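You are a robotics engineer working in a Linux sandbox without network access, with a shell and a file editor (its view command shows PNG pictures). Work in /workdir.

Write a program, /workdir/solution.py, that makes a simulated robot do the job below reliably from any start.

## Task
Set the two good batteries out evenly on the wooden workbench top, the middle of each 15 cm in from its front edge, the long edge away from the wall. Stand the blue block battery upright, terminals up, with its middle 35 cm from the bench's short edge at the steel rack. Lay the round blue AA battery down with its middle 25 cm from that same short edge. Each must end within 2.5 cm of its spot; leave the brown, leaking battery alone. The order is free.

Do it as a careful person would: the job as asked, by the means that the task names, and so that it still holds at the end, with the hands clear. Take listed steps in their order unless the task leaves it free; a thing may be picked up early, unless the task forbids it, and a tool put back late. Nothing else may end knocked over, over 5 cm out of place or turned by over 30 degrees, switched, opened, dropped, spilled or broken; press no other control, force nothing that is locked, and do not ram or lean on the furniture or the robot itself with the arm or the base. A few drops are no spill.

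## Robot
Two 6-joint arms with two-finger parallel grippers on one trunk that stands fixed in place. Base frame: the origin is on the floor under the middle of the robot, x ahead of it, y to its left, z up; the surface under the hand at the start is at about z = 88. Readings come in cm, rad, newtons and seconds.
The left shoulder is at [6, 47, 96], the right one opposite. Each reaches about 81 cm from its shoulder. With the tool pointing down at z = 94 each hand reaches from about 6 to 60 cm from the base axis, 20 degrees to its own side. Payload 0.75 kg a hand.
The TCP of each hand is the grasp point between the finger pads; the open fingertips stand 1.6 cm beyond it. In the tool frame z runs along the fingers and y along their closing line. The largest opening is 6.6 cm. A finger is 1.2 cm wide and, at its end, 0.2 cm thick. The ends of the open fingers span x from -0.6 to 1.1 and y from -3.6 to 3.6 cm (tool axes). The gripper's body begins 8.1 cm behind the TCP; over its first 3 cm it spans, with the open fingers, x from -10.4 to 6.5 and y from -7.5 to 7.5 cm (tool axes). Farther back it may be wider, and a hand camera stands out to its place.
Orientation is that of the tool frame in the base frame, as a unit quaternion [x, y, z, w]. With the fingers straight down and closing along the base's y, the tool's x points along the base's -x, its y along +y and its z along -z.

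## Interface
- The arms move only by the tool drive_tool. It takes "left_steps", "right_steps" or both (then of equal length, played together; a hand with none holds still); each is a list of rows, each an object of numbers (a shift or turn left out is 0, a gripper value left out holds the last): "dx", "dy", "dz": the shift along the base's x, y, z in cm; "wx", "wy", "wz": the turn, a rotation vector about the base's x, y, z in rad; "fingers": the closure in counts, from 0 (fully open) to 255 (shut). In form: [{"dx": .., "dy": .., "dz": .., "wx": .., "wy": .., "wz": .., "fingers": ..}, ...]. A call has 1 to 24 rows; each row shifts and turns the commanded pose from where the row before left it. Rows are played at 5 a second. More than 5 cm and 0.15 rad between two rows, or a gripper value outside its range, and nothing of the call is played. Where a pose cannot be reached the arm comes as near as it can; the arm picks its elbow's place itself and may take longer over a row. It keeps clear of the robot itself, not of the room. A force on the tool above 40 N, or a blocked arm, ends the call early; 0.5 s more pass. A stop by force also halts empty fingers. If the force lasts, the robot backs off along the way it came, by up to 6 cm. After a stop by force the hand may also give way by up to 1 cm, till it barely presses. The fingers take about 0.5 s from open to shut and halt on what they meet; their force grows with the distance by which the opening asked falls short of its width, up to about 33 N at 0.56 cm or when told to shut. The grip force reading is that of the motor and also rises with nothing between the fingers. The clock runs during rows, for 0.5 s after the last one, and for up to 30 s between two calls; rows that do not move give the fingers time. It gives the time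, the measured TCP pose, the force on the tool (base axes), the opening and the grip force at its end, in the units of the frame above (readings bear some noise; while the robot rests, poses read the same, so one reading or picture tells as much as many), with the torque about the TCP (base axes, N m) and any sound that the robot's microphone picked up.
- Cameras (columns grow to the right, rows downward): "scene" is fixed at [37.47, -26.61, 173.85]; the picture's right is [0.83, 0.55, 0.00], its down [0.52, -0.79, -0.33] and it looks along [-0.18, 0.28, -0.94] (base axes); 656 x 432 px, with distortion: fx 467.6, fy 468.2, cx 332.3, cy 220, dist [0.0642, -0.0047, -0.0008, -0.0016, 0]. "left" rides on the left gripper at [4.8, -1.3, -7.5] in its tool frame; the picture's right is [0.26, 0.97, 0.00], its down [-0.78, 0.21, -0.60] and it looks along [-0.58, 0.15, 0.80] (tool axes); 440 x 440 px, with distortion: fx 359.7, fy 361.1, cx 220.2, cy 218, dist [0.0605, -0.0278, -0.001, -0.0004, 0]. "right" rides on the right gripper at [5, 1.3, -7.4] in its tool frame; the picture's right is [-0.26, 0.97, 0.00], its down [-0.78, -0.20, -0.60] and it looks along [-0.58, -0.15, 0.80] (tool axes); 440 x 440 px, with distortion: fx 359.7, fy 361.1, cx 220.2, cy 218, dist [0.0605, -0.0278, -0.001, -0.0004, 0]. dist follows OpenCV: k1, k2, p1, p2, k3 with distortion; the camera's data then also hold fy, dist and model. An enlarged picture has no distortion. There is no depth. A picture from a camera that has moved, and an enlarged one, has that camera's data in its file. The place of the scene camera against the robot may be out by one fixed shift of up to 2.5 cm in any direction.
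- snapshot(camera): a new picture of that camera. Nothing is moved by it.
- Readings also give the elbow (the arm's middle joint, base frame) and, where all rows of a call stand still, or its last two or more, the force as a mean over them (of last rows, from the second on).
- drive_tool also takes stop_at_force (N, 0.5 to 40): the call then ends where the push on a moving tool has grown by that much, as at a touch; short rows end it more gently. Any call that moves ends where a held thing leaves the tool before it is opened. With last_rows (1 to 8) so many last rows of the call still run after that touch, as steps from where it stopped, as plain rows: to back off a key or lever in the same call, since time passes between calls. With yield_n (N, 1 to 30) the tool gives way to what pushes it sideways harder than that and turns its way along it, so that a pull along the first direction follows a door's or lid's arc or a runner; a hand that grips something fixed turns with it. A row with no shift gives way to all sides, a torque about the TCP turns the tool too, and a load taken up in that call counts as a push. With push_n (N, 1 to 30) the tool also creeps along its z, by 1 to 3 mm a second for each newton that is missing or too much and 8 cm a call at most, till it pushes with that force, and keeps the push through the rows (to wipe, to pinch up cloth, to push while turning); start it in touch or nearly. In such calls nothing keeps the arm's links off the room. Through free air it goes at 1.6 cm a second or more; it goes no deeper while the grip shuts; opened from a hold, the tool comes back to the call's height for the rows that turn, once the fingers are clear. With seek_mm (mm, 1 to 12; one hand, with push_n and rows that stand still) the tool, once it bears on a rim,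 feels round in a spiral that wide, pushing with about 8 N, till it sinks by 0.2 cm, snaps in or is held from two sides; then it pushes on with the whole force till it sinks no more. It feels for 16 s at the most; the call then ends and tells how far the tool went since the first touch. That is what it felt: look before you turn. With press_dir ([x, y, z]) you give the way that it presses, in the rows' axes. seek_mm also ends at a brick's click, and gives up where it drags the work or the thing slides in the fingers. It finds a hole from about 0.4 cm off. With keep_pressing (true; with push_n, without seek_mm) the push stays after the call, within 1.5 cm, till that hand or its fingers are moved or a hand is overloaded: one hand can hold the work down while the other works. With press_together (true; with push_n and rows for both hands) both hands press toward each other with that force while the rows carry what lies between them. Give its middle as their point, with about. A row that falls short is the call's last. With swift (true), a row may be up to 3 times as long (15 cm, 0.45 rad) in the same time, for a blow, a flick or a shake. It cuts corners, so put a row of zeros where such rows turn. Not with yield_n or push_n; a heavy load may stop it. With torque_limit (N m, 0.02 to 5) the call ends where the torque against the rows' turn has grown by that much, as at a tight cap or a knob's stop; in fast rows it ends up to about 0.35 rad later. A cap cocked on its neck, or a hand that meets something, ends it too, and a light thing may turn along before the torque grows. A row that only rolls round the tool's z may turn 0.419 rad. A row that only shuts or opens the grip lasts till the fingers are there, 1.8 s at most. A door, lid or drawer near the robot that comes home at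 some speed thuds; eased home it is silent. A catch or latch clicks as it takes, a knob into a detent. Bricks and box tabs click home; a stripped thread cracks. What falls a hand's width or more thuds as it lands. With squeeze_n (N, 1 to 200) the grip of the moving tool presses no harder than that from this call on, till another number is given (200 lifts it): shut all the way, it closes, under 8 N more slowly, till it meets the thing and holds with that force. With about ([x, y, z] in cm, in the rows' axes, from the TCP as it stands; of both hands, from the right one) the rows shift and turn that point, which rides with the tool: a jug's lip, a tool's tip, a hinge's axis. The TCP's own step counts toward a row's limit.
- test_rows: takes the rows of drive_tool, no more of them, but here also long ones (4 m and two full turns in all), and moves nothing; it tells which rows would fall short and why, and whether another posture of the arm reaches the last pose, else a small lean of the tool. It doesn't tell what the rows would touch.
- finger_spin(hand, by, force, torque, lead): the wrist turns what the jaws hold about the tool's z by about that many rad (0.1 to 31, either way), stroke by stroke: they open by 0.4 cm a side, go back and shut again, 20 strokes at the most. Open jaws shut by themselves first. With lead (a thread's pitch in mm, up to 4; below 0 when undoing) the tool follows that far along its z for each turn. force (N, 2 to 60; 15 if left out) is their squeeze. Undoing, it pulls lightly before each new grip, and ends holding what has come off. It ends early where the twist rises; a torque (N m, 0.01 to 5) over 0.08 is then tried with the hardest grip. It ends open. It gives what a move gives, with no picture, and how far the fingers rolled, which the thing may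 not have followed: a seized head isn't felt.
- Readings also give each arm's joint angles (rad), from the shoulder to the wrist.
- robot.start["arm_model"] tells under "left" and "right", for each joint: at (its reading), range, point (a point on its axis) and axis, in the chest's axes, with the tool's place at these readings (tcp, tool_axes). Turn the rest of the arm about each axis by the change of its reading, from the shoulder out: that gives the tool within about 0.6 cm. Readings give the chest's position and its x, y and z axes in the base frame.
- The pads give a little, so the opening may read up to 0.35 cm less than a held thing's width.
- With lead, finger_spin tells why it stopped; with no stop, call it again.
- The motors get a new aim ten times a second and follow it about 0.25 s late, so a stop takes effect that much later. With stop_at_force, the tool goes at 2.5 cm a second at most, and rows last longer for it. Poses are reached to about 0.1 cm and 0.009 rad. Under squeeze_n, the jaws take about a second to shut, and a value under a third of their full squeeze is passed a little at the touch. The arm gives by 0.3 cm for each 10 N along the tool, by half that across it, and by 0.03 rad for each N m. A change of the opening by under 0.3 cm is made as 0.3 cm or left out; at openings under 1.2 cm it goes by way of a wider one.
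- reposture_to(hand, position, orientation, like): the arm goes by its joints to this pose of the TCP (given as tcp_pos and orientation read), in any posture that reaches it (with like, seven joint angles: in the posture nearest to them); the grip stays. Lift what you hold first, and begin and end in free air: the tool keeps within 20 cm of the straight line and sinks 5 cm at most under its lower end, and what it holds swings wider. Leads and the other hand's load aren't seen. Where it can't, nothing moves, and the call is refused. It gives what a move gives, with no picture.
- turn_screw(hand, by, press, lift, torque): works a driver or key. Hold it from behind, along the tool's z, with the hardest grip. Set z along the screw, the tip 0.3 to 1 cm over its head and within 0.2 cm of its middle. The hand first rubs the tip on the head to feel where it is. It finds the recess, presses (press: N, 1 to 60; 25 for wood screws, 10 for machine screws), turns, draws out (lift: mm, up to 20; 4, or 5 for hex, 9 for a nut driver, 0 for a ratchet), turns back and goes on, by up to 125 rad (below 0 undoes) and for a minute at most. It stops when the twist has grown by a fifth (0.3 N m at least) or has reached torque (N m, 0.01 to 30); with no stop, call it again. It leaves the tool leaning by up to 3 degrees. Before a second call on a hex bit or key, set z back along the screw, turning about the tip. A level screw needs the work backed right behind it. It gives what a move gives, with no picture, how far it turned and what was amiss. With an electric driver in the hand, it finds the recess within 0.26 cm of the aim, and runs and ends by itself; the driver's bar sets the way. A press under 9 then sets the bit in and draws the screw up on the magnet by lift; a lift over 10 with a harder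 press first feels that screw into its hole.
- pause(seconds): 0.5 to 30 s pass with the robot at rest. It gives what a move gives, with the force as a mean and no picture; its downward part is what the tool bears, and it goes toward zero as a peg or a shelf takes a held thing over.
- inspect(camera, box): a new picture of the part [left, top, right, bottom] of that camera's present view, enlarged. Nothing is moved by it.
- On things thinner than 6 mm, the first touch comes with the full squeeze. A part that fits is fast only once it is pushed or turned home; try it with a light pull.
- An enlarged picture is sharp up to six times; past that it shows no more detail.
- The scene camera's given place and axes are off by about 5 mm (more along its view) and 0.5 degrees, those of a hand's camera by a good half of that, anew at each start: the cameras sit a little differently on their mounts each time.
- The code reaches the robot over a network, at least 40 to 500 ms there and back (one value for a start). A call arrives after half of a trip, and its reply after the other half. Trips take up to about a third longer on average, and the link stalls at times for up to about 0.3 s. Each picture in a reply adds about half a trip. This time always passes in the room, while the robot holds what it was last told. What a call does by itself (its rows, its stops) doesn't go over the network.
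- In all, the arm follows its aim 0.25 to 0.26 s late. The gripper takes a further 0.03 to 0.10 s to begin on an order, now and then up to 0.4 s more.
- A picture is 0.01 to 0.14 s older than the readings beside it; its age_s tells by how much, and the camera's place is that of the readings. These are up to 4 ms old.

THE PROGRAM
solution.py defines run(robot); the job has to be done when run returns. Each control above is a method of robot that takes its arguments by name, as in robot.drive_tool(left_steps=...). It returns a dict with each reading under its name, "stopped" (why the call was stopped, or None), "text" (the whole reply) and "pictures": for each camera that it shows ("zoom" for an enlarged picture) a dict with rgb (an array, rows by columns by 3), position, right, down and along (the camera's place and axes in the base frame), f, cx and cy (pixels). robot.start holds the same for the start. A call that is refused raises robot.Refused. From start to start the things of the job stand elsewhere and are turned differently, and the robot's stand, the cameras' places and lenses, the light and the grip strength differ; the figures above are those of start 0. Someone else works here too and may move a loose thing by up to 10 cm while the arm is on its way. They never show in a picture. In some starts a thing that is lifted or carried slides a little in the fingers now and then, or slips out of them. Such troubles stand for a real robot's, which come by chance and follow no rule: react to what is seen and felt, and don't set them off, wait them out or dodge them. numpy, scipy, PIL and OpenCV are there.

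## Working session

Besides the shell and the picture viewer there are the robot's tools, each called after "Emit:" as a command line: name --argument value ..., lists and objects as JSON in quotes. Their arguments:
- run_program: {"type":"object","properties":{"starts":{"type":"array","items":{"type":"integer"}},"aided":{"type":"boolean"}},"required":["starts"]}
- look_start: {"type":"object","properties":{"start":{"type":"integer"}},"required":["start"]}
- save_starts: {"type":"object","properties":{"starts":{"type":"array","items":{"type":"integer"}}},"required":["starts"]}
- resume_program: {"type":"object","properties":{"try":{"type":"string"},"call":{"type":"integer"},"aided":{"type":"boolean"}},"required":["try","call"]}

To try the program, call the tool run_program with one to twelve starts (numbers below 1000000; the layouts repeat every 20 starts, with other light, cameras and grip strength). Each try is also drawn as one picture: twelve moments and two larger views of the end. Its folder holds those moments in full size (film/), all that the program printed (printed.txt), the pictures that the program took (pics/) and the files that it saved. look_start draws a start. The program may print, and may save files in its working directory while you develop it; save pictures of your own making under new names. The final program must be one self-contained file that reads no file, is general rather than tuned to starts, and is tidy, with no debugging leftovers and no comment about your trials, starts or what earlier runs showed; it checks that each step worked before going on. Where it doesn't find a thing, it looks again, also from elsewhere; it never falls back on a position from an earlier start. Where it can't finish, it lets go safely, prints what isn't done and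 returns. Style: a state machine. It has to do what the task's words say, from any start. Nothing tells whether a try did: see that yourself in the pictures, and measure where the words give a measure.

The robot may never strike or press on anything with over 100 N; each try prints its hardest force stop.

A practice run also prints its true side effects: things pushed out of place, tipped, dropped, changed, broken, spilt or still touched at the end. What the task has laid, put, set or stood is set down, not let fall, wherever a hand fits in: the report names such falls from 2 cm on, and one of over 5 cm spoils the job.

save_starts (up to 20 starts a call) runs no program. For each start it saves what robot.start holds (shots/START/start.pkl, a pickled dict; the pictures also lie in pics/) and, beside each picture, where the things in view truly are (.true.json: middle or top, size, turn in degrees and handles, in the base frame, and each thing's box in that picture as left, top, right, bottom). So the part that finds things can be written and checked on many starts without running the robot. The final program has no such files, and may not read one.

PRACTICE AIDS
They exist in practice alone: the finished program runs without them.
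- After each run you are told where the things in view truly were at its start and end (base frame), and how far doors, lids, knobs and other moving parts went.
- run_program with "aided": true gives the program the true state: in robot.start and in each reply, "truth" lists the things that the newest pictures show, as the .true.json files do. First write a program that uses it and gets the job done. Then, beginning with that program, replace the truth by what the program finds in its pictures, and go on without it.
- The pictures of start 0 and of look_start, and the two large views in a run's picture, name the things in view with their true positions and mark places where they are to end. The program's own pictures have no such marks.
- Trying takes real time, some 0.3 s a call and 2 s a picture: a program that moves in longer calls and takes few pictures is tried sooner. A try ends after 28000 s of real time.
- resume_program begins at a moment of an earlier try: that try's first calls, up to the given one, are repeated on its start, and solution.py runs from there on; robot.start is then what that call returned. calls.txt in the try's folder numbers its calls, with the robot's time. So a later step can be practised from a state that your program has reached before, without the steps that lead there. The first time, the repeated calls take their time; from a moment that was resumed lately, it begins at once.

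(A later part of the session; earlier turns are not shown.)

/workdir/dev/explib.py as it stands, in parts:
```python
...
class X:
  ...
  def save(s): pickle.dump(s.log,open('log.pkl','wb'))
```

Emit:
run_program --starts '[7003,7010,7011,7012,7013,7014,7015,7016,7017,7018,7019,8123]'

```text
start 7003: the program ran to its end; ended at 198 s after 120 calls; force stops 0; side effects: none; picture: runs/021_start7003/film.png
truly, at the start (base frame, cm): block battery middle [36.9, 20.2, 90.4], turned 61.0 degrees; aa battery middle [31.5, -27.1, 88.7], turned -30.0 degrees; leaking dead battery middle [48.0, 8.0, 88.7], turned -90.0 degrees; insulating tape middle [35.6, 31.0, 88.9], turned -90.0 degrees; desk lamp middle [58.7, -21.0, 110.8], turned -110.0 degrees; desk lamp switch middle [63.8, -27.9, 90.2], slid to -0.0 (shut 0.0, open 0.2); battery bin middle [67.6, 18.0, 94.2], turned -90.0 degrees
truly, at the end (base frame, cm): block battery middle [37.4, 0.5, 90.4], turned 44.0 degrees; workbench top top [52.6, 45.0, 88.0], turned -90.0 degrees; aa battery middle [37.2, -9.3, 88.7], turned -15.0 degrees; insulating tape middle [35.6, 31.0, 88.9], turned -90.0 degrees; kitchen scale tare button middle [31.0, 51.5, 89.9], slid to -0.0 (shut 0.0, open 0.2); leaking dead battery middle [48.0, 8.0, 88.7], turned -90.0 degrees; kitchen scale middle [39.6, 57.0, 88.9], turned -90.0 degrees; desk lamp middle [58.7, -21.0, 110.8], turned -110.0 degrees
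truly, parts that move: desk lamp switch slides from 0 (shut) to 2 (open) mm: -0 at the start, -0 to -0 on the way, -0 at the end; kitchen scale tare button slides from 0 (shut) to 2 (open) mm: -0 at the start, -0 to -0 on the way, -0 at the end
The AA battery is in its place.
The block battery is in its place.

start 7010: the program ran to its end; ended at 238 s after 121 calls; force stops 0; side effects: none; picture: runs/021_start7010/film.png
truly, at the start (base frame, cm): block battery middle [37.9, 19.3, 90.4], turned -178.0 degrees; workbench top top [52.6, 45.0, 88.0], turned -90.0 degrees; aa battery middle [24.8, -9.2, 88.7], turned -30.0 degrees; leaking dead battery middle [48.0, 8.0, 88.7], turned -90.0 degrees; insulating tape middle [35.6, 31.0, 88.9], turned -90.0 degrees; desk lamp middle [58.7, -21.0, 110.8], turned -110.0 degrees; desk lamp switch middle [63.8, -27.9, 90.2], slid to -0.0 (shut 0.0, open 0.2)
truly, at the end (base frame, cm): block battery middle [37.2, 0.7, 90.4], turned 165.0 degrees; workbench top top [52.6, 45.0, 88.0], turned -90.0 degrees; aa battery middle [37.3, -9.6, 88.7], turned -47.0 degrees; insulating tape middle [35.6, 31.0, 88.9], turned -90.0 degrees; kitchen scale tare button middle [31.0, 51.5, 89.9], slid to -0.0 (shut 0.0, open 0.2); leaking dead battery middle [48.0, 8.0, 88.7], turned -90.0 degrees; right workbench drawer middle [40.3, 9.6, 75.8], slid to 0.0 (shut 0.0, open 38.5); kitchen scale middle [39.6, 57.0, 88.9], turned -90.0 degrees; desk lamp middle [58.7, -21.0, 110.8], turned -110.0 degrees
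truly, parts that move: desk lamp switch slides from 0 (shut) to 2 (open) mm: -0 at the start, -0 to -0 on the way, -0 at the end; kitchen scale tare button slides from 0 (shut) to 2 (open) mm: -0 at the start, -0 to -0 on the way, -0 at the end; right workbench drawer slides from 0 (shut) to 385 (open) mm: 0 at the start, 0 to 0 on the way, 0 at the end; radio tuning knob turns from 0 (shut) to 270 (open) degrees: 0 at the start, 0 to 0 on the way, 0 at the end; radio volume knob turns from 0 (shut) to 270 (open) degrees: 0 at the start, 0 to 0 on the way, 0 at the end
The AA battery is in its place.
The block battery is in its place.

start 7011: the program ran to its end; ended at 245 s after 122 calls; force stops 0; side effects: none; picture: runs/021_start7011/film.png
truly, at the start (base frame, cm): block battery middle [41.9, 20.7, 90.4], turned 14.0 degrees; aa battery middle [33.7, -7.8, 88.7], turned -30.0 degrees; insulating tape middle [40.6, 31.0, 88.9], turned -90.0 degrees; leaking dead battery middle [53.0, 8.0, 88.7], turned -90.0 degrees; desk lamp middle [63.7, -21.0, 110.8], turned -110.0 degrees
truly, at the end (base frame, cm): block battery middle [42.4, 0.6, 90.4], turned -45.0 degrees; workbench top top [57.6, 45.0, 88.0], turned -90.0 degrees; aa battery middle [42.5, -9.2, 88.7], turned -30.0 degrees; insulating tape middle [40.6, 31.0, 88.9], turned -90.0 degrees; leaking dead battery middle [53.0, 8.0, 88.7], turned -90.0 degrees; right workbench drawer middle [45.3, 9.6, 75.8], slid to 0.0 (shut 0.0, open 38.5)
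truly, parts that move: right workbench drawer slides from 0 (shut) to 385 (open) mm: 0 at the start, 0 to 0 on the way, 0 at the end; desk lamp switch slides from 0 (shut) to 2 (open) mm: -0 at the start, -0 to -0 on the way, -0 at the end; kitchen scale tare button slides from 0 (shut) to 2 (open) mm: -0 at the start, -0 to -0 on the way, -0 at the end; radio tuning knob turns from 0 (shut) to 270 (open) degrees: 0 at the start, 0 to 0 on the way, 0 at the end; radio volume knob turns from 0 (shut) to 270 (open) degrees: 0 at the start, 0 to 0 on the way, 0 at the end
The AA battery is in its place.
The block battery is in its place.

start 7012: the program ran to its end; ended at 307 s after 155 calls; force stops 0; side effects: none; picture: runs/021_start7012/film.png
truly, at the start (base frame, cm): block battery middle [42.6, 25.1, 90.4], turned -158.0 degrees; aa battery middle [26.0, -6.7, 88.7], turned -30.0 degrees; insulating tape middle [35.6, 31.0, 88.9], turned -90.0 degrees; leaking dead battery middle [48.0, 8.0, 88.7], turned -90.0 degrees; desk lamp middle [58.7, -21.0, 110.8], turned -110.0 degrees; battery bin middle [67.6, 18.0, 94.2], turned -90.0 degrees; desk lamp switch middle [63.8, -27.9, 90.2], slid to -0.0 (shut 0.0, open 0.2)
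truly, at the end (base frame, cm): block battery middle [37.3, 0.5, 90.4], turned 75.0 degrees; workbench top top [52.6, 45.0, 88.0], turned -90.0 degrees; aa battery middle [37.3, -9.6, 88.7], turned -45.0 degrees; insulating tape middle [35.6, 31.0, 88.9], turned -90.0 degrees; leaking dead battery middle [48.0, 8.0, 88.7], turned -90.0 degrees; desk lamp middle [58.7, -21.0, 110.8], turned -110.0 degrees
truly, parts that move: desk lamp switch slides from 0 (shut) to 2 (open) mm: -0 at the start, -0 to -0 on the way, -0 at the end; kitchen scale tare button slides from 0 (shut) to 2 (open) mm: -0 at the start, -0 to -0 on the way, -0 at the end; right workbench drawer slides from 0 (shut) to 385 (open) mm: 0 at the start, 0 to 0 on the way, 0 at the end; radio tuning knob turns from 0 (shut) to 270 (open) degrees: 0 at the start, 0 to 0 on the way, 0 at the end; radio volume knob turns from 0 (shut) to 270 (open) degrees: 0 at the start, 0 to 0 on the way, 0 at the end
The block battery slid in the fingers.
CARRY: the left arm stopped: stopped in row 11 (left hand): the held thing left the tool; the commanded pose is now the measured one
APPROACH: the block battery is not where it was
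The AA battery is in its place.
The block battery is in its place.

start 7013: the program ran to its end; ended at 200 s after 118 calls; force stops 0; side effects: none; picture: runs/021_start7013/film.png
truly, at the start (base frame, cm): block battery middle [23.0, 19.5, 90.4], turned 105.0 degrees; workbench top top [52.6, 45.0, 88.0], turned -90.0 degrees; aa battery middle [25.6, -16.1, 88.7], turned -30.0 degrees; insulating tape middle [35.6, 31.0, 88.9], turned -90.0 degrees; leaking dead battery middle [48.0, 8.0, 88.7], turned -90.0 degrees; desk lamp middle [58.7, -21.0, 110.8], turned -110.0 degrees; kitchen scale tare button middle [31.0, 51.5, 89.9], slid to -0.0 (shut 0.0, open 0.2); desk lamp switch middle [63.8, -27.9, 90.2], slid to -0.0 (shut 0.0, open 0.2)
truly, at the end (base frame, cm): block battery middle [37.3, 0.6, 90.4], turned 105.0 degrees; workbench top top [52.6, 45.0, 88.0], turned -90.0 degrees; aa battery middle [37.4, -9.0, 88.7], turned -30.0 degrees; insulating tape middle [35.6, 31.0, 88.9], turned -90.0 degrees; kitchen scale tare button middle [31.0, 51.5, 89.9], slid to -0.0 (shut 0.0, open 0.2); leaking dead battery middle [48.0, 8.0, 88.7], turned -90.0 degrees; kitchen scale middle [39.6, 57.0, 88.9], turned -90.0 degrees; desk lamp middle [58.7, -21.0, 110.8], turned -110.0 degrees
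truly, parts that move: kitchen scale tare button slides from 0 (shut) to 2 (open) mm: -0 at the start, -0 to -0 on the way, -0 at the end; desk lamp switch slides from 0 (shut) to 2 (open) mm: -0 at the start, -0 to -0 on the way, -0 at the end; radio tuning knob turns from 0 (shut) to 270 (open) degrees: 0 at the start, 0 to 0 on the way, 0 at the end; right workbench drawer slides from 0 (shut) to 385 (open) mm: 0 at the start, 0 to 0 on the way, 0 at the end
The AA battery is in its place.
The block battery is in its place.

start 7014: the program ran to its end; ended at 183 s after 121 calls; force stops 0; side effects: none; picture: runs/021_start7014/film.png
truly, at the start (base frame, cm): block battery middle [28.4, 11.0, 90.4], turned -21.0 degrees; aa battery middle [38.1, -29.0, 88.7], turned -30.0 degrees; leaking dead battery middle [53.0, 8.0, 88.7], turned -90.0 degrees; insulating tape middle [40.6, 31.0, 88.9], turned -90.0 degrees; desk lamp middle [63.7, -21.0, 110.8], turned -110.0 degrees
truly, at the end (base frame, cm): block battery middle [42.4, 0.5, 90.4], turned -45.0 degrees; workbench top top [57.6, 45.0, 88.0], turned -90.0 degrees; aa battery middle [42.4, -9.3, 88.7], turned -15.0 degrees; insulating tape middle [40.6, 31.0, 88.9], turned -90.0 degrees; leaking dead battery middle [53.0, 8.0, 88.7], turned -90.0 degrees; right workbench drawer middle [45.3, 9.6, 75.8], slid to 0.0 (shut 0.0, open 38.5); kitchen scale middle [44.6, 57.0, 88.9], turned -90.0 degrees
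truly, parts that move: right workbench drawer slides from 0 (shut) to 385 (open) mm: 0 at the start, 0 to 0 on the way, 0 at the end; desk lamp switch slides from 0 (shut) to 2 (open) mm: -0 at the start, -0 to -0 on the way, -0 at the end; kitchen scale tare button slides from 0 (shut) to 2 (open) mm: -0 at the start, -0 to -0 on the way, -0 at the end
The AA battery is in its place.
The block battery is in its place.

start 7015: the program ran to its end; ended at 210 s after 121 calls; force stops 0; side effects: none; picture: runs/021_start7015/film.png
truly, at the start (base frame, cm): block battery middle [41.4, 15.5, 90.4], turned -38.0 degrees; aa battery middle [33.7, -22.3, 88.7], turned -30.0 degrees; sponge middle [32.6, 82.0, 89.6]; kitchen scale middle [39.6, 52.0, 88.9], turned -90.0 degrees; desk lamp middle [58.7, -26.0, 110.8], turned -110.0 degrees; leaking dead battery middle [48.0, 3.0, 88.7], turned -90.0 degrees; third right parts cabinet drawer middle [74.1, 81.5, 98.2], slid to 0.0 (shut 0.0, open 12.5); desk lamp switch middle [63.8, -32.9, 90.2], slid to -0.0 (shut 0.0, open 0.2); bottom right parts cabinet drawer middle [74.1, 81.5, 90.9], slid to 0.0 (shut 0.0, open 12.5); radio middle [73.8, 48.1, 97.6], turned -86.0 degrees; insulating tape middle [35.6, 26.0, 88.9], turned -90.0 degrees
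truly, at the end (base frame, cm): block battery middle [37.3, -4.3, 90.4], turned -60.0 degrees; workbench top top [52.6, 40.0, 88.0], turned -90.0 degrees; aa battery middle [37.5, -14.3, 88.7], turned -15.0 degrees; insulating tape middle [35.6, 26.0, 88.9], turned -90.0 degrees; kitchen scale middle [39.6, 52.0, 88.9], turned -90.0 degrees; leaking dead battery middle [48.0, 3.0, 88.7], turned -90.0 degrees; right workbench drawer middle [40.3, 4.6, 75.8], slid to 0.0 (shut 0.0, open 38.5); desk lamp middle [58.7, -26.0, 110.8], turned -110.0 degrees
truly, parts that move: third right parts cabinet drawer slides from 0 (shut) to 125 (open) mm: 0 at the start, 0 to 0 on the way, 0 at the end; desk lamp switch slides from 0 (shut) to 2 (open) mm: -0 at the start, -0 to -0 on the way, -0 at the end; bottom right parts cabinet drawer slides from 0 (shut) to 125 (open) mm: 0 at the start, 0 to 0 on the way, 0 at the end; kitchen scale tare button slides from 0 (shut) to 2 (open) mm: -0 at the start, -0 to -0 on the way, -0 at the end; right workbench drawer slides from 0 (shut) to 385 (open) mm: 0 at the start, 0 to 0 on the way, 0 at the end
The AA battery is in its place.
The block battery is in its place.

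start 7016: the program ran to its end; ended at 238 s after 119 calls; force stops 0; side effects: none; picture: runs/021_start7016/film.png
truly, at the start (base frame, cm): block battery middle [36.0, 21.6, 90.4], turned 113.0 degrees; workbench top top [52.6, 45.0, 88.0], turned -90.0 degrees; aa battery middle [28.0, -23.1, 88.7], turned -30.0 degrees; leaking dead battery middle [48.0, 8.0, 88.7], turned -90.0 degrees; insulating tape middle [35.6, 31.0, 88.9], turned -90.0 degrees; desk lamp middle [58.7, -21.0, 110.8], turned -110.0 degrees; desk lamp switch middle [63.8, -27.9, 90.2], slid to -0.0 (shut 0.0, open 0.2); battery bin middle [67.6, 18.0, 94.2], turned -90.0 degrees
truly, at the end (base frame, cm): block battery middle [37.3, 0.5, 90.4], turned 105.0 degrees; workbench top top [52.6, 45.0, 88.0], turned -90.0 degrees; aa battery middle [37.1, -9.7, 88.7], turned -29.0 degrees; insulating tape middle [35.6, 31.0, 88.9], turned -90.0 degrees; kitchen scale tare button middle [31.0, 51.5, 89.9], slid to -0.0 (shut 0.0, open 0.2); leaking dead battery middle [48.0, 8.0, 88.7], turned -90.0 degrees; kitchen scale middle [39.6, 57.0, 88.9], turned -90.0 degrees; desk lamp middle [58.7, -21.0, 110.8], turned -110.0 degrees; desk lamp switch middle [63.8, -27.9, 90.2], slid to -0.0 (shut 0.0, open 0.2)
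truly, parts that move: desk lamp switch slides from 0 (shut) to 2 (open) mm: -0 at the start, -0 to -0 on the way, -0 at the end; kitchen scale tare button slides from 0 (shut) to 2 (open) mm: -0 at the start, -0 to -0 on the way, -0 at the end; radio tuning knob turns from 0 (shut) to 270 (open) degrees: 0 at the start, 0 to 0 on the way, 0 at the end; radio volume knob turns from 0 (shut) to 270 (open) degrees: 0 at the start, 0 to 0 on the way, 0 at the end
The AA battery is in its place.
The block battery is in its place.

start 7017: the program ran to its end; ended at 210 s after 119 calls; force stops 0; side effects: none; picture: runs/021_start7017/film.png
truly, at the start (base frame, cm): block battery middle [41.8, 9.5, 90.4], turned -83.0 degrees; aa battery middle [25.4, -25.7, 88.7], turned -30.0 degrees; leaking dead battery middle [48.0, 8.0, 88.7], turned -90.0 degrees; insulating tape middle [35.6, 31.0, 88.9], turned -90.0 degrees; desk lamp middle [58.7, -21.0, 110.8], turned -110.0 degrees; desk lamp switch middle [63.8, -27.9, 90.2], slid to -0.0 (shut 0.0, open 0.2); battery bin middle [67.6, 18.0, 94.2], turned -90.0 degrees
truly, at the end (base frame, cm): block battery middle [37.3, 0.7, 90.4], turned -89.0 degrees; workbench top top [52.6, 45.0, 88.0], turned -90.0 degrees; aa battery middle [37.4, -9.0, 88.7], turned -15.0 degrees; insulating tape middle [35.6, 31.0, 88.9], turned -90.0 degrees; leaking dead battery middle [48.0, 8.0, 88.7], turned -90.0 degrees; right workbench drawer middle [40.3, 9.6, 75.8], slid to 0.0 (shut 0.0, open 38.5); desk lamp middle [58.7, -21.0, 110.8], turned -110.0 degrees
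truly, parts that move: desk lamp switch slides from 0 (shut) to 2 (open) mm: -0 at the start, -0 to -0 on the way, -0 at the end; kitchen scale tare button slides from 0 (shut) to 2 (open) mm: -0 at the start, -0 to -0 on the way, -0 at the end; right workbench drawer slides from 0 (shut) to 385 (open) mm: 0 at the start, 0 to 0 on the way, 0 at the end; radio tuning knob turns from 0 (shut) to 270 (open) degrees: 0 at the start, 0 to 0 on the way, 0 at the end
The AA battery is in its place.
The block battery is in its place.

start 7018: the program ran to its end; ended at 212 s after 123 calls; force stops 0; side effects: none; picture: runs/021_start7018/film.png
truly, at the start (base frame, cm): block battery middle [47.5, 21.1, 90.4], turned -144.0 degrees; workbench top top [57.6, 40.0, 88.0], turned -90.0 degrees; aa battery middle [29.6, -21.2, 88.7], turned -30.0 degrees; sponge middle [37.6, 82.0, 89.6]; kitchen scale middle [44.6, 52.0, 88.9], turned -90.0 degrees; leaking dead battery middle [53.0, 3.0, 88.7], turned -90.0 degrees; desk lamp middle [63.7, -26.0, 110.8], turned -110.0 degrees
truly, at the end (base frame, cm): block battery middle [42.2, -4.0, 90.4], turned -149.0 degrees; workbench top top [57.6, 40.0, 88.0], turned -90.0 degrees; aa battery middle [42.1, -14.6, 88.7], turned -29.0 degrees; insulating tape middle [40.6, 26.0, 88.9], turned -90.0 degrees; kitchen scale middle [44.6, 52.0, 88.9], turned -90.0 degrees; leaking dead battery middle [53.0, 3.0, 88.7], turned -90.0 degrees; right workbench drawer middle [45.3, 4.6, 75.8], slid to 0.0 (shut 0.0, open 38.5)
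truly, parts that move: right workbench drawer slides from 0 (shut) to 385 (open) mm: 0 at the start, 0 to 0 on the way, 0 at the end; kitchen scale tare button slides from 0 (shut) to 2 (open) mm: -0 at the start, -0 to -0 on the way, -0 at the end; desk lamp switch slides from 0 (shut) to 2 (open) mm: -0 at the start, -0 to -0 on the way, -0 at the end; radio tuning knob turns from 0 (shut) to 270 (open) degrees: 0 at the start, 0 to 0 on the way, 0 at the end
The AA battery is in its place.
The block battery is in its place.

start 7019: the program ran to its end; ended at 223 s after 120 calls; force stops 0; side effects: none; picture: runs/021_start7019/film.png
truly, at the start (base frame, cm): block battery middle [38.6, 13.9, 90.4], turned -13.0 degrees; workbench top top [52.6, 45.0, 88.0], turned -90.0 degrees; aa battery middle [25.7, -27.6, 88.7], turned -30.0 degrees; leaking dead battery middle [48.0, 8.0, 88.7], turned -90.0 degrees; insulating tape middle [35.6, 31.0, 88.9], turned -90.0 degrees; desk lamp middle [58.7, -21.0, 110.8], turned -110.0 degrees; desk lamp switch middle [63.8, -27.9, 90.2], slid to -0.0 (shut 0.0, open 0.2); battery bin middle [67.6, 18.0, 94.2], turned -90.0 degrees
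truly, at the end (base frame, cm): block battery middle [37.2, 0.7, 90.4], turned -31.0 degrees; workbench top top [52.6, 45.0, 88.0], turned -90.0 degrees; aa battery middle [37.3, -8.9, 88.7], turned -14.0 degrees; insulating tape middle [35.6, 31.0, 88.9], turned -90.0 degrees; kitchen scale tare button middle [31.0, 51.5, 89.9], slid to -0.0 (shut 0.0, open 0.2); leaking dead battery middle [48.0, 8.0, 88.7], turned -90.0 degrees; right workbench drawer middle [40.3, 9.6, 75.8], slid to 0.0 (shut 0.0, open 38.5); kitchen scale middle [39.6, 57.0, 88.9], turned -90.0 degrees; desk lamp middle [58.7, -21.0, 110.8], turned -110.0 degrees
truly, parts that move: desk lamp switch slides from 0 (shut) to 2 (open) mm: -0 at the start, -0 to -0 on the way, -0 at the end; kitchen scale tare button slides from 0 (shut) to 2 (open) mm: -0 at the start, -0 to -0 on the way, -0 at the end; radio tuning knob turns from 0 (shut) to 270 (open) degrees: 0 at the start, 0 to 0 on the way, 0 at the end; radio volume knob turns from 0 (shut) to 270 (open) degrees: 0 at the start, 0 to 0 on the way, 0 at the end; right workbench drawer slides from 0 (shut) to 385 (open) mm: 0 at the start, 0 to 0 on the way, 0 at the end
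The AA battery is in its place.
The block battery is in its place.

start 8123: the program ran to its end; ended at 197 s after 122 calls; force stops 0; side effects: none; picture: runs/021_start8123/film.png
truly, at the start (base frame, cm): block battery middle [36.9, 20.2, 90.4], turned 61.0 degrees; workbench top top [52.6, 45.0, 88.0], turned -90.0 degrees; aa battery middle [31.5, -27.1, 88.7], turned -30.0 degrees; leaking dead battery middle [48.0, 8.0, 88.7], turned -90.0 degrees; insulating tape middle [35.6, 31.0, 88.9], turned -90.0 degrees; desk lamp middle [58.7, -21.0, 110.8], turned -110.0 degrees; desk lamp switch middle [63.8, -27.9, 90.2], slid to -0.0 (shut 0.0, open 0.2); battery bin middle [67.6, 18.0, 94.2], turned -90.0 degrees
truly, at the end (base frame, cm): block battery middle [37.4, 0.5, 90.4], turned 44.0 degrees; workbench top top [52.6, 45.0, 88.0], turned -90.0 degrees; aa battery middle [37.2, -9.1, 88.7], turned -15.0 degrees; insulating tape middle [35.6, 31.0, 88.9], turned -90.0 degrees; kitchen scale tare button middle [31.0, 51.5, 89.9], slid to -0.0 (shut 0.0, open 0.2); leaking dead battery middle [48.0, 8.0, 88.7], turned -90.0 degrees; kitchen scale middle [39.6, 57.0, 88.9], turned -90.0 degrees; desk lamp middle [58.7, -21.0, 110.8], turned -110.0 degrees
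truly, parts that move: desk lamp switch slides from 0 (shut) to 2 (open) mm: -0 at the start, -0 to -0 on the way, -0 at the end; kitchen scale tare button slides from 0 (shut) to 2 (open) mm: -0 at the start, -0 to -0 on the way, -0 at the end; radio tuning knob turns from 0 (shut) to 270 (open) degrees: 0 at the start, 0 to 0 on the way, 0 at the end; radio volume knob turns from 0 (shut) to 270 (open) degrees: 0 at the start, 0 to 0 on the way, 0 at the end
The AA battery is in its place.
The block battery is in its place.
```

View /workdir/runs/021_start7012/film.png

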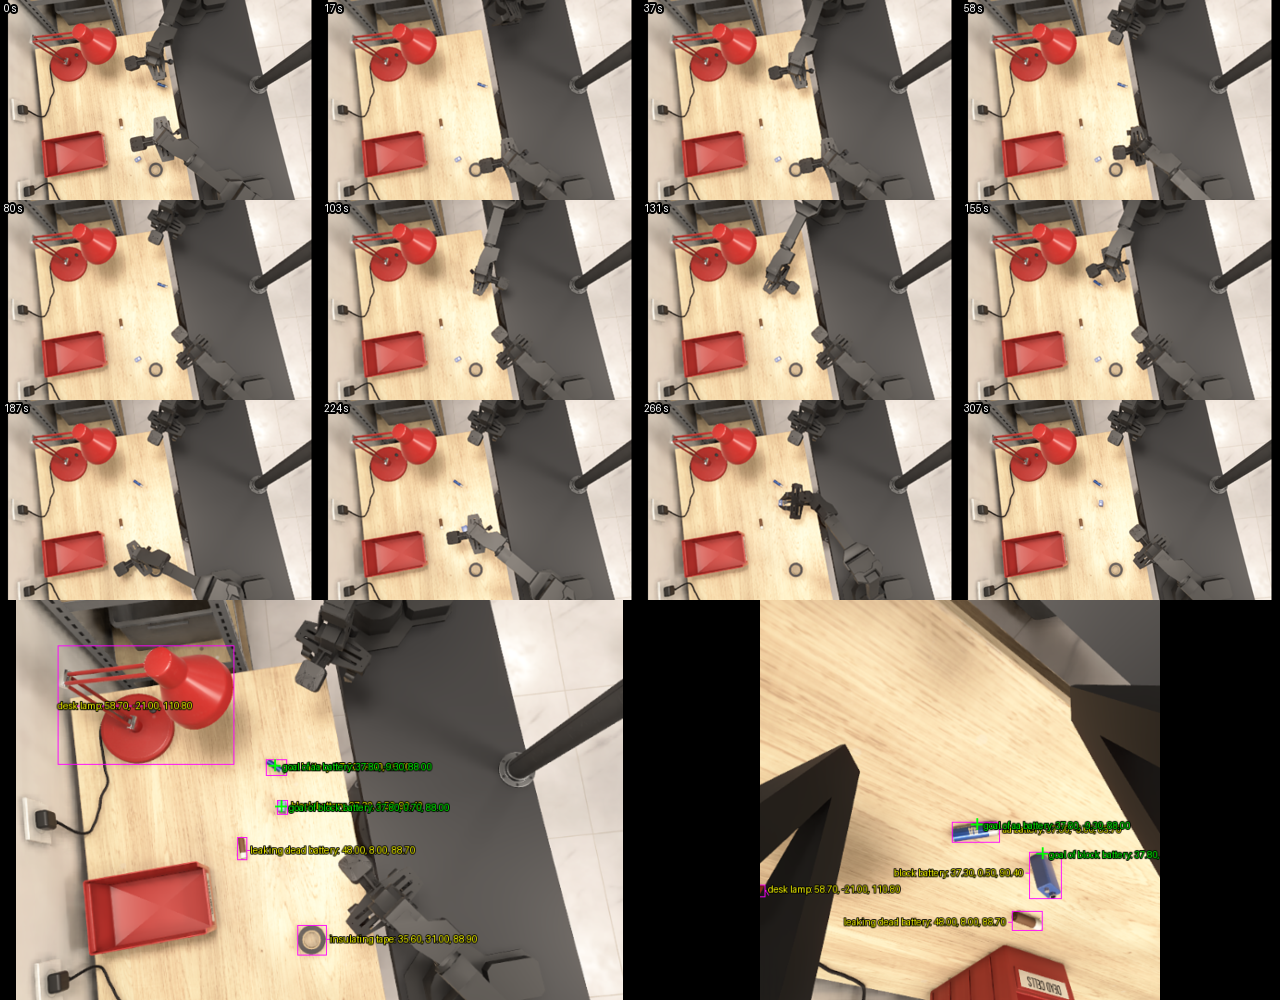

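```bash
cd /workdir && python -c "
from PIL import Image, ImageDraw
import glob,os
n=sorted(glob.glob('runs/021_start7012/pics/*.png'))[-20:]
W=Image.new('RGB',(264*5,264*4))
for i,k in enumerate(n):
    im=Image.open(k).convert('RGB').resize((264,264)); ImageDraw.Draw(im).text((5,5),os.path.basename(k),fill=(255,0,0)); W.paste(im,(264*(i%5),264*(i//5)))
W.save('/tmp/m7012.png')"
```

```text
(no output)
```

View /tmp/m7012.png

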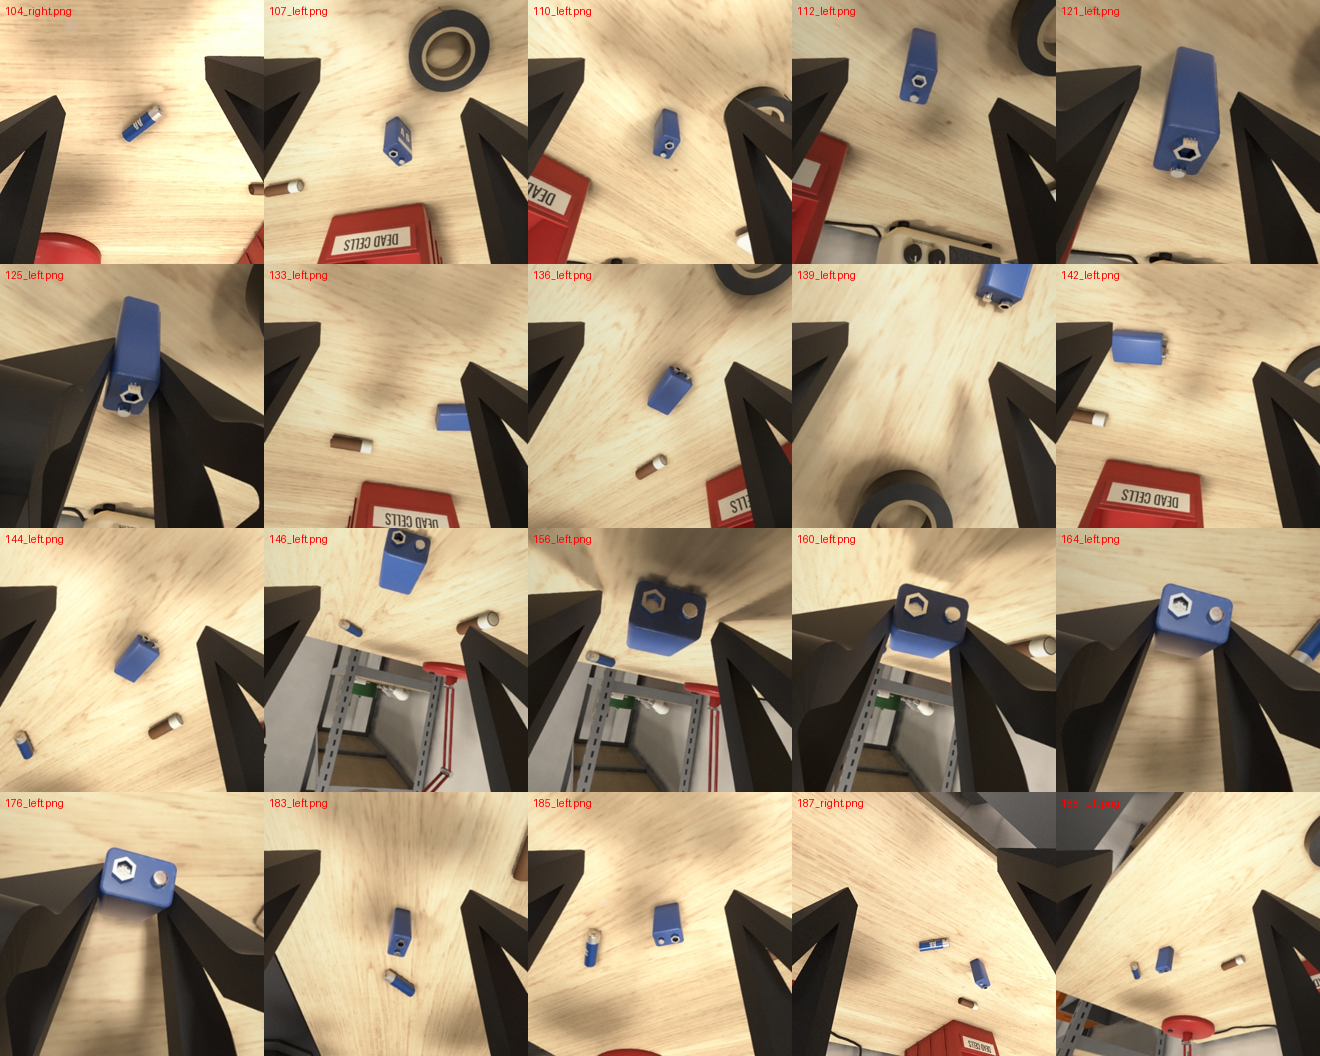

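Emit:
run_program --starts '[31400,31401,31402,31404,31405,31406,31407,31408,31409,31412,31415,31418]'

```text
start 31400: the program ran to its end; ended at 200 s after 123 calls; force stops 0; side effects: none; picture: runs/022_start31400/film.png
truly, at the start (base frame, cm): block battery middle [40.7, 10.2, 90.4], turned 112.0 degrees; aa battery middle [30.3, -29.5, 88.7], turned -30.0 degrees; leaking dead battery middle [48.0, 8.0, 88.7], turned -90.0 degrees; insulating tape middle [35.6, 31.0, 88.9], turned -90.0 degrees; desk lamp middle [58.7, -21.0, 110.8], turned -110.0 degrees; battery bin middle [67.6, 18.0, 94.2], turned -90.0 degrees
truly, at the end (base frame, cm): block battery middle [37.3, 0.6, 90.4], turned 105.0 degrees; workbench top top [52.6, 45.0, 88.0], turned -90.0 degrees; aa battery middle [37.6, -9.3, 88.7], turned -15.0 degrees; insulating tape middle [35.6, 31.0, 88.9], turned -90.0 degrees; leaking dead battery middle [48.0, 8.0, 88.7], turned -90.0 degrees; kitchen scale middle [39.6, 57.0, 88.9], turned -90.0 degrees; desk lamp middle [58.7, -21.0, 110.8], turned -110.0 degrees
truly, parts that move: desk lamp switch slides from 0 (shut) to 2 (open) mm: -0 at the start, -0 to -0 on the way, -0 at the end; kitchen scale tare button slides from 0 (shut) to 2 (open) mm: -0 at the start, -0 to -0 on the way, -0 at the end
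The AA battery is in its place.
The block battery is in its place.

start 31401: the program ran to its end; ended at 244 s after 120 calls; force stops 0; side effects: none; picture: runs/022_start31401/film.png
truly, at the start (base frame, cm): block battery middle [44.7, 24.8, 90.4], turned -76.0 degrees; aa battery middle [37.1, -22.8, 88.7], turned -30.0 degrees; sponge middle [37.6, 87.0, 89.6]; kitchen scale middle [44.6, 57.0, 88.9], turned -90.0 degrees; leaking dead battery middle [53.0, 8.0, 88.7], turned -90.0 degrees; insulating tape middle [40.6, 31.0, 88.9], turned -90.0 degrees
truly, at the end (base frame, cm): block battery middle [42.2, 0.8, 90.4], turned -61.0 degrees; workbench top top [57.6, 45.0, 88.0], turned -90.0 degrees; aa battery middle [42.4, -9.1, 88.7], turned -16.0 degrees; insulating tape middle [40.6, 31.0, 88.9], turned -90.0 degrees; leaking dead battery middle [53.0, 8.0, 88.7], turned -90.0 degrees; right workbench drawer middle [45.3, 9.6, 75.8], slid to 0.0 (shut 0.0, open 38.5); kitchen scale middle [44.6, 57.0, 88.9], turned -90.0 degrees
truly, parts that move: right workbench drawer slides from 0 (shut) to 385 (open) mm: 0 at the start, 0 to 0 on the way, 0 at the end; desk lamp switch slides from 0 (shut) to 2 (open) mm: -0 at the start, -0 to -0 on the way, -0 at the end; kitchen scale tare button slides from 0 (shut) to 2 (open) mm: -0 at the start, -0 to -0 on the way, -0 at the end
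The AA battery is in its place.
The block battery is in its place.

start 31402: the program ran to its end; ended at 188 s after 119 calls; force stops 0; side effects: none; picture: runs/022_start31402/film.png
truly, at the start (base frame, cm): block battery middle [29.8, 11.5, 90.4], turned 87.0 degrees; workbench top top [52.6, 40.0, 88.0], turned -90.0 degrees; aa battery middle [29.2, -25.2, 88.7], turned -30.0 degrees; leaking dead battery middle [48.0, 3.0, 88.7], turned -90.0 degrees; insulating tape middle [35.6, 26.0, 88.9], turned -90.0 degrees; right workbench drawer middle [40.3, 4.6, 75.8], slid to 0.0 (shut 0.0, open 38.5); desk lamp middle [58.7, -26.0, 110.8], turned -110.0 degrees; desk lamp switch middle [63.8, -32.9, 90.2], slid to -0.0 (shut 0.0, open 0.2); battery bin middle [67.6, 13.0, 94.2], turned -90.0 degrees
truly, at the end (base frame, cm): block battery middle [37.3, -4.5, 90.4], turned 90.0 degrees; workbench top top [52.6, 40.0, 88.0], turned -90.0 degrees; aa battery middle [37.3, -14.4, 88.7], turned -15.0 degrees; insulating tape middle [35.6, 26.0, 88.9], turned -90.0 degrees; kitchen scale tare button middle [31.0, 46.5, 89.9], slid to -0.0 (shut 0.0, open 0.2); kitchen scale middle [39.6, 52.0, 88.9], turned -90.0 degrees; leaking dead battery middle [48.0, 3.0, 88.7], turned -90.0 degrees; right workbench drawer middle [40.3, 4.6, 75.8], slid to 0.0 (shut 0.0, open 38.5); desk lamp middle [58.7, -26.0, 110.8], turned -110.0 degrees
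truly, parts that move: right workbench drawer slides from 0 (shut) to 385 (open) mm: 0 at the start, 0 to 0 on the way, 0 at the end; desk lamp switch slides from 0 (shut) to 2 (open) mm: -0 at the start, -0 to -0 on the way, -0 at the end; kitchen scale tare button slides from 0 (shut) to 2 (open) mm: -0 at the start, -0 to -0 on the way, -0 at the end; radio tuning knob turns from 0 (shut) to 270 (open) degrees: 0 at the start, 0 to 0 on the way, 0 at the end; radio volume knob turns from 0 (shut) to 270 (open) degrees: 0 at the start, 0 to 0 on the way, 0 at the end
The AA battery is in its place.
The block battery is in its place.

start 31404: the program ran to its end; ended at 203 s after 119 calls; force stops 0; side effects: none; picture: runs/022_start31404/film.png
truly, at the start (base frame, cm): block battery middle [30.9, 10.8, 90.4], turned 121.0 degrees; aa battery middle [30.7, -23.1, 88.7], turned -30.0 degrees; leaking dead battery middle [48.0, 8.0, 88.7], turned -90.0 degrees; insulating tape middle [35.6, 31.0, 88.9], turned -90.0 degrees; desk lamp middle [58.7, -21.0, 110.8], turned -110.0 degrees; desk lamp switch middle [63.8, -27.9, 90.2], slid to -0.0 (shut 0.0, open 0.2); battery bin middle [67.6, 18.0, 94.2], turned -90.0 degrees
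truly, at the end (base frame, cm): block battery middle [37.5, 0.3, 90.4], turned 121.0 degrees; workbench top top [52.6, 45.0, 88.0], turned -90.0 degrees; aa battery middle [37.6, -9.0, 88.7], turned -14.0 degrees; insulating tape middle [35.6, 31.0, 88.9], turned -90.0 degrees; leaking dead battery middle [48.0, 8.0, 88.7], turned -90.0 degrees; right workbench drawer middle [40.3, 9.6, 75.8], slid to 0.0 (shut 0.0, open 38.5); desk lamp middle [58.7, -21.0, 110.8], turned -110.0 degrees
truly, parts that move: desk lamp switch slides from 0 (shut) to 2 (open) mm: -0 at the start, -0 to -0 on the way, -0 at the end; right workbench drawer slides from 0 (shut) to 385 (open) mm: 0 at the start, 0 to 0 on the way, 0 at the end
The AA battery is in its place.
The block battery is in its place.

start 31405: the program ran to its end; ended at 201 s after 122 calls; force stops 0; side effects: none; picture: runs/022_start31405/film.png
truly, at the start (base frame, cm): block battery middle [40.9, 15.7, 90.4], turned -32.0 degrees; aa battery middle [34.4, -24.6, 88.7], turned -30.0 degrees; leaking dead battery middle [48.0, 8.0, 88.7], turned -90.0 degrees; insulating tape middle [35.6, 31.0, 88.9], turned -90.0 degrees; desk lamp middle [58.7, -21.0, 110.8], turned -110.0 degrees; battery bin middle [67.6, 18.0, 94.2], turned -90.0 degrees
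truly, at the end (base frame, cm): block battery middle [37.6, 0.5, 90.4], turned -44.0 degrees; workbench top top [52.6, 45.0, 88.0], turned -90.0 degrees; aa battery middle [37.6, -9.1, 88.7], turned -15.0 degrees; insulating tape middle [35.6, 31.0, 88.9], turned -90.0 degrees; leaking dead battery middle [48.0, 8.0, 88.7], turned -90.0 degrees; desk lamp middle [58.7, -21.0, 110.8], turned -110.0 degrees; desk lamp switch middle [63.8, -27.9, 90.2], slid to -0.0 (shut 0.0, open 0.2)
truly, parts that move: desk lamp switch slides from 0 (shut) to 2 (open) mm: -0 at the start, -0 to -0 on the way, -0 at the end; kitchen scale tare button slides from 0 (shut) to 2 (open) mm: -0 at the start, -0 to -0 on the way, -0 at the end; right workbench drawer slides from 0 (shut) to 385 (open) mm: 0 at the start, 0 to 0 on the way, 0 at the end
The AA battery is in its place.
The block battery is in its place.

start 31406: the program ran to its end; ended at 216 s after 126 calls; force stops 0; side effects: none; picture: runs/022_start31406/film.png
truly, at the start (base frame, cm): block battery middle [45.8, 20.3, 90.4], turned -47.0 degrees; aa battery middle [28.1, -19.3, 88.7], turned -30.0 degrees; sponge middle [32.6, 82.0, 89.6]; kitchen scale middle [39.6, 52.0, 88.9], turned -90.0 degrees; leaking dead battery middle [48.0, 3.0, 88.7], turned -90.0 degrees; desk lamp middle [58.7, -26.0, 110.8], turned -110.0 degrees; desk lamp switch middle [63.8, -32.9, 90.2], slid to -0.0 (shut 0.0, open 0.2); third right parts cabinet drawer middle [74.1, 81.4, 98.2], slid to 0.0 (shut 0.0, open 12.5); bottom right parts cabinet drawer middle [74.1, 81.4, 90.9], slid to 0.0 (shut 0.0, open 12.5)
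truly, at the end (base frame, cm): block battery middle [37.4, -4.2, 90.4], turned -75.0 degrees; workbench top top [52.6, 40.0, 88.0], turned -90.0 degrees; aa battery middle [37.1, -14.5, 88.7], turned -29.0 degrees; insulating tape middle [35.6, 26.0, 88.9], turned -90.0 degrees; leaking dead battery middle [48.0, 3.0, 88.7], turned -90.0 degrees; right workbench drawer middle [40.3, 4.6, 75.8], slid to 0.0 (shut 0.0, open 38.5); desk lamp middle [58.7, -26.0, 110.8], turned -110.0 degrees
truly, parts that move: desk lamp switch slides from 0 (shut) to 2 (open) mm: -0 at the start, -0 to -0 on the way, -0 at the end; third right parts cabinet drawer slides from 0 (shut) to 125 (open) mm: 0 at the start, 0 to 0 on the way, 0 at the end; bottom right parts cabinet drawer slides from 0 (shut) to 125 (open) mm: 0 at the start, 0 to 0 on the way, 0 at the end; kitchen scale tare button slides from 0 (shut) to 2 (open) mm: -0 at the start, -0 to -0 on the way, -0 at the end; right workbench drawer slides from 0 (shut) to 385 (open) mm: 0 at the start, 0 to 0 on the way, 0 at the end
The AA battery is in its place.
The block battery is in its place.

start 31407: the program ran to its end; ended at 303 s after 174 calls; force stops 0; side effects: none; picture: runs/022_start31407/film.png
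truly, at the start (base frame, cm): block battery middle [50.4, 13.5, 90.4], turned -29.0 degrees; aa battery middle [37.6, -32.5, 88.7], turned -30.0 degrees; kitchen scale middle [44.6, 52.0, 88.9], turned -90.0 degrees; sponge middle [37.6, 82.0, 89.6]; leaking dead battery middle [53.0, 3.0, 88.7], turned -90.0 degrees; desk lamp middle [63.7, -26.0, 110.8], turned -110.0 degrees; insulating tape middle [40.6, 26.0, 88.9], turned -90.0 degrees
truly, at the end (base frame, cm): block battery middle [42.4, -3.9, 90.4], turned -44.0 degrees; workbench top top [57.6, 40.0, 88.0], turned -90.0 degrees; aa battery middle [42.5, -14.2, 88.7], turned 14.0 degrees; insulating tape middle [40.6, 26.0, 88.9], turned -90.0 degrees; kitchen scale middle [44.6, 52.0, 88.9], turned -90.0 degrees; leaking dead battery middle [53.0, 3.0, 88.7], turned -90.0 degrees; right workbench drawer middle [45.3, 4.6, 75.8], slid to 0.0 (shut 0.0, open 38.5)
truly, parts that move: right workbench drawer slides from 0 (shut) to 385 (open) mm: 0 at the start, 0 to 0 on the way, 0 at the end; desk lamp switch slides from 0 (shut) to 2 (open) mm: -0 at the start, -0 to -0 on the way, -0 at the end; kitchen scale tare button slides from 0 (shut) to 2 (open) mm: -0 at the start, -0 to -0 on the way, -0 at the end
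GRIP: the AA battery is not between the fingers
The block battery slid in the fingers.
The AA battery is in its place.
The block battery is in its place.

start 31408: the program ran to its end; ended at 242 s after 119 calls; force stops 0; side effects: none; picture: runs/022_start31408/film.png
truly, at the start (base frame, cm): block battery middle [34.9, 18.7, 90.4], turned -35.0 degrees; workbench top top [57.6, 50.0, 88.0], turned -90.0 degrees; aa battery middle [29.0, -22.5, 88.7], turned -30.0 degrees; leaking dead battery middle [53.0, 13.0, 88.7], turned -90.0 degrees; insulating tape middle [40.6, 36.0, 88.9], turned -90.0 degrees; desk lamp middle [63.7, -16.0, 110.8], turned -110.0 degrees
truly, at the end (base frame, cm): block battery middle [42.3, 5.6, 90.4], turned -44.0 degrees; workbench top top [57.6, 50.0, 88.0], turned -90.0 degrees; aa battery middle [42.4, -4.0, 88.7], turned -14.0 degrees; insulating tape middle [40.6, 36.0, 88.9], turned -90.0 degrees; leaking dead battery middle [53.0, 13.0, 88.7], turned -90.0 degrees; kitchen scale tare button middle [36.0, 56.5, 89.9], slid to -0.0 (shut 0.0, open 0.2); right workbench drawer middle [45.3, 14.6, 75.8], slid to 0.0 (shut 0.0, open 38.5)
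truly, parts that move: kitchen scale tare button slides from 0 (shut) to 2 (open) mm: -0 at the start, -0 to -0 on the way, -0 at the end; right workbench drawer slides from 0 (shut) to 385 (open) mm: 0 at the start, 0 to 0 on the way, 0 at the end; desk lamp switch slides from 0 (shut) to 2 (open) mm: -0 at the start, -0 to -0 on the way, -0 at the end
The AA battery is in its place.
The block battery is in its place.

start 31409: the program ran to its end; ended at 190 s after 119 calls; force stops 0; side effects: none; picture: runs/022_start31409/film.png
truly, at the start (base frame, cm): block battery middle [42.5, 20.1, 90.4], turned 88.0 degrees; aa battery middle [29.3, -19.9, 88.7], turned -30.0 degrees; kitchen scale middle [39.6, 62.0, 88.9], turned -90.0 degrees; sponge middle [32.6, 92.0, 89.6]; leaking dead battery middle [48.0, 13.0, 88.7], turned -90.0 degrees; desk lamp middle [58.7, -16.0, 110.8], turned -110.0 degrees; insulating tape middle [35.6, 36.0, 88.9], turned -90.0 degrees; desk lamp switch middle [63.8, -22.9, 90.2], slid to -0.0 (shut 0.0, open 0.2)
truly, at the end (base frame, cm): block battery middle [37.3, 5.4, 90.4], turned 75.0 degrees; aa battery middle [37.3, -4.5, 88.7], turned -15.0 degrees; insulating tape middle [35.6, 36.0, 88.9], turned -90.0 degrees; leaking dead battery middle [48.0, 13.0, 88.7], turned -90.0 degrees; right workbench drawer middle [40.3, 14.6, 75.8], slid to 0.0 (shut 0.0, open 38.5); desk lamp middle [58.7, -16.0, 110.8], turned -110.0 degrees
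truly, parts that move: desk lamp switch slides from 0 (shut) to 2 (open) mm: -0 at the start, -0 to -0 on the way, -0 at the end; right workbench drawer slides from 0 (shut) to 385 (open) mm: 0 at the start, 0 to 0 on the way, 0 at the end
The AA battery is in its place.
The block battery is in its place.

start 31412: the program ran to its end; ended at 204 s after 128 calls; force stops 0; side effects: none; picture: runs/022_start31412/film.png
truly, at the start (base frame, cm): block battery middle [42.6, 25.1, 90.4], turned -158.0 degrees; aa battery middle [26.0, -6.7, 88.7], turned -30.0 degrees; insulating tape middle [35.6, 31.0, 88.9], turned -90.0 degrees; leaking dead battery middle [48.0, 8.0, 88.7], turned -90.0 degrees; desk lamp middle [58.7, -21.0, 110.8], turned -110.0 degrees; battery bin middle [67.6, 18.0, 94.2], turned -90.0 degrees; desk lamp switch middle [63.8, -27.9, 90.2], slid to -0.0 (shut 0.0, open 0.2)
truly, at the end (base frame, cm): block battery middle [37.4, 0.6, 90.4], turned 180.0 degrees; workbench top top [52.6, 45.0, 88.0], turned -90.0 degrees; aa battery middle [37.5, -9.2, 88.7], turned -59.0 degrees; insulating tape middle [35.6, 31.0, 88.9], turned -90.0 degrees; leaking dead battery middle [48.0, 8.0, 88.7], turned -90.0 degrees; right workbench drawer middle [40.3, 9.6, 75.8], slid to 0.0 (shut 0.0, open 38.5); desk lamp middle [58.7, -21.0, 110.8], turned -110.0 degrees
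truly, parts that move: desk lamp switch slides from 0 (shut) to 2 (open) mm: -0 at the start, -0 to -0 on the way, -0 at the end; kitchen scale tare button slides from 0 (shut) to 2 (open) mm: -0 at the start, -0 to -0 on the way, -0 at the end; right workbench drawer slides from 0 (shut) to 385 (open) mm: 0 at the start, 0 to 0 on the way, 0 at the end; radio tuning knob turns from 0 (shut) to 270 (open) degrees: 0 at the start, 0 to 0 on the way, 0 at the end; radio volume knob turns from 0 (shut) to 270 (open) degrees: 0 at the start, 0 to 0 on the way, 0 at the end
APPROACH: the AA battery is not where it was
The AA battery is in its place.
The block battery is in its place.

start 31415: the program ran to its end; ended at 198 s after 122 calls; force stops 0; side effects: none; picture: runs/022_start31415/film.png
truly, at the start (base frame, cm): block battery middle [41.4, 15.5, 90.4], turned -38.0 degrees; aa battery middle [33.7, -22.3, 88.7], turned -30.0 degrees; insulating tape middle [35.6, 26.0, 88.9], turned -90.0 degrees; leaking dead battery middle [48.0, 3.0, 88.7], turned -90.0 degrees; desk lamp middle [58.7, -26.0, 110.8], turned -110.0 degrees; desk lamp switch middle [63.8, -32.9, 90.2], slid to -0.0 (shut 0.0, open 0.2); battery bin middle [67.6, 13.0, 94.2], turned -90.0 degrees
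truly, at the end (base frame, cm): block battery middle [37.1, -4.1, 90.4], turned -60.0 degrees; workbench top top [52.6, 40.0, 88.0], turned -90.0 degrees; aa battery middle [37.5, -14.1, 88.7], turned -15.0 degrees; insulating tape middle [35.6, 26.0, 88.9], turned -90.0 degrees; kitchen scale middle [39.6, 52.0, 88.9], turned -90.0 degrees; leaking dead battery middle [48.0, 3.0, 88.7], turned -90.0 degrees; right workbench drawer middle [40.3, 4.6, 75.8], slid to 0.0 (shut 0.0, open 38.5); desk lamp middle [58.7, -26.0, 110.8], turned -110.0 degrees
truly, parts that move: desk lamp switch slides from 0 (shut) to 2 (open) mm: -0 at the start, -0 to -0 on the way, -0 at the end; kitchen scale tare button slides from 0 (shut) to 2 (open) mm: -0 at the start, -0 to -0 on the way, -0 at the end; right workbench drawer slides from 0 (shut) to 385 (open) mm: 0 at the start, 0 to 0 on the way, 0 at the end
The AA battery is in its place.
The block battery is in its place.

start 31418: the program ran to its end; ended at 306 s after 187 calls; force stops 0; side effects: none; picture: runs/022_start31418/film.png
truly, at the start (base frame, cm): block battery middle [47.5, 21.1, 90.4], turned -144.0 degrees; workbench top top [57.6, 40.0, 88.0], turned -90.0 degrees; aa battery middle [29.6, -21.2, 88.7], turned -30.0 degrees; sponge middle [37.6, 82.0, 89.6]; kitchen scale middle [44.6, 52.0, 88.9], turned -90.0 degrees; kitchen scale tare button middle [36.0, 46.5, 89.9], slid to -0.0 (shut 0.0, open 0.2); leaking dead battery middle [53.0, 3.0, 88.7], turned -90.0 degrees; desk lamp middle [63.7, -26.0, 110.8], turned -110.0 degrees
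truly, at the end (base frame, cm): block battery middle [42.6, -4.8, 90.4], turned -179.0 degrees; workbench top top [57.6, 40.0, 88.0], turned -90.0 degrees; aa battery middle [42.5, -14.5, 88.7], turned -59.0 degrees; insulating tape middle [40.6, 26.0, 88.9], turned -90.0 degrees; kitchen scale tare button middle [36.0, 46.5, 89.9], slid to -0.0 (shut 0.0, open 0.2); kitchen scale middle [44.6, 52.0, 88.9], turned -90.0 degrees; leaking dead battery middle [53.0, 3.0, 88.7], turned -90.0 degrees; right workbench drawer middle [45.3, 4.6, 75.8], slid to 0.0 (shut 0.0, open 38.5)
truly, parts that move: kitchen scale tare button slides from 0 (shut) to 2 (open) mm: -0 at the start, -0 to -0 on the way, -0 at the end; right workbench drawer slides from 0 (shut) to 385 (open) mm: 0 at the start, 0 to 0 on the way, 0 at the end; desk lamp switch slides from 0 (shut) to 2 (open) mm: -0 at the start, -0 to -0 on the way, -0 at the end; radio tuning knob turns from 0 (shut) to 270 (open) degrees: 0 at the start, 0 to 0 on the way, 0 at the end; radio volume knob turns from 0 (shut) to 270 (open) degrees: 0 at the start, 0 to 0 on the way, 0 at the end
APPROACH: the AA battery is not where it was
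CARRY: the left arm stopped: stopped in row 7 (left hand): the held thing left the tool; the commanded pose is now the measured one
The block battery slid in the fingers.
The AA battery is in its place.
The block battery is in its place.
```

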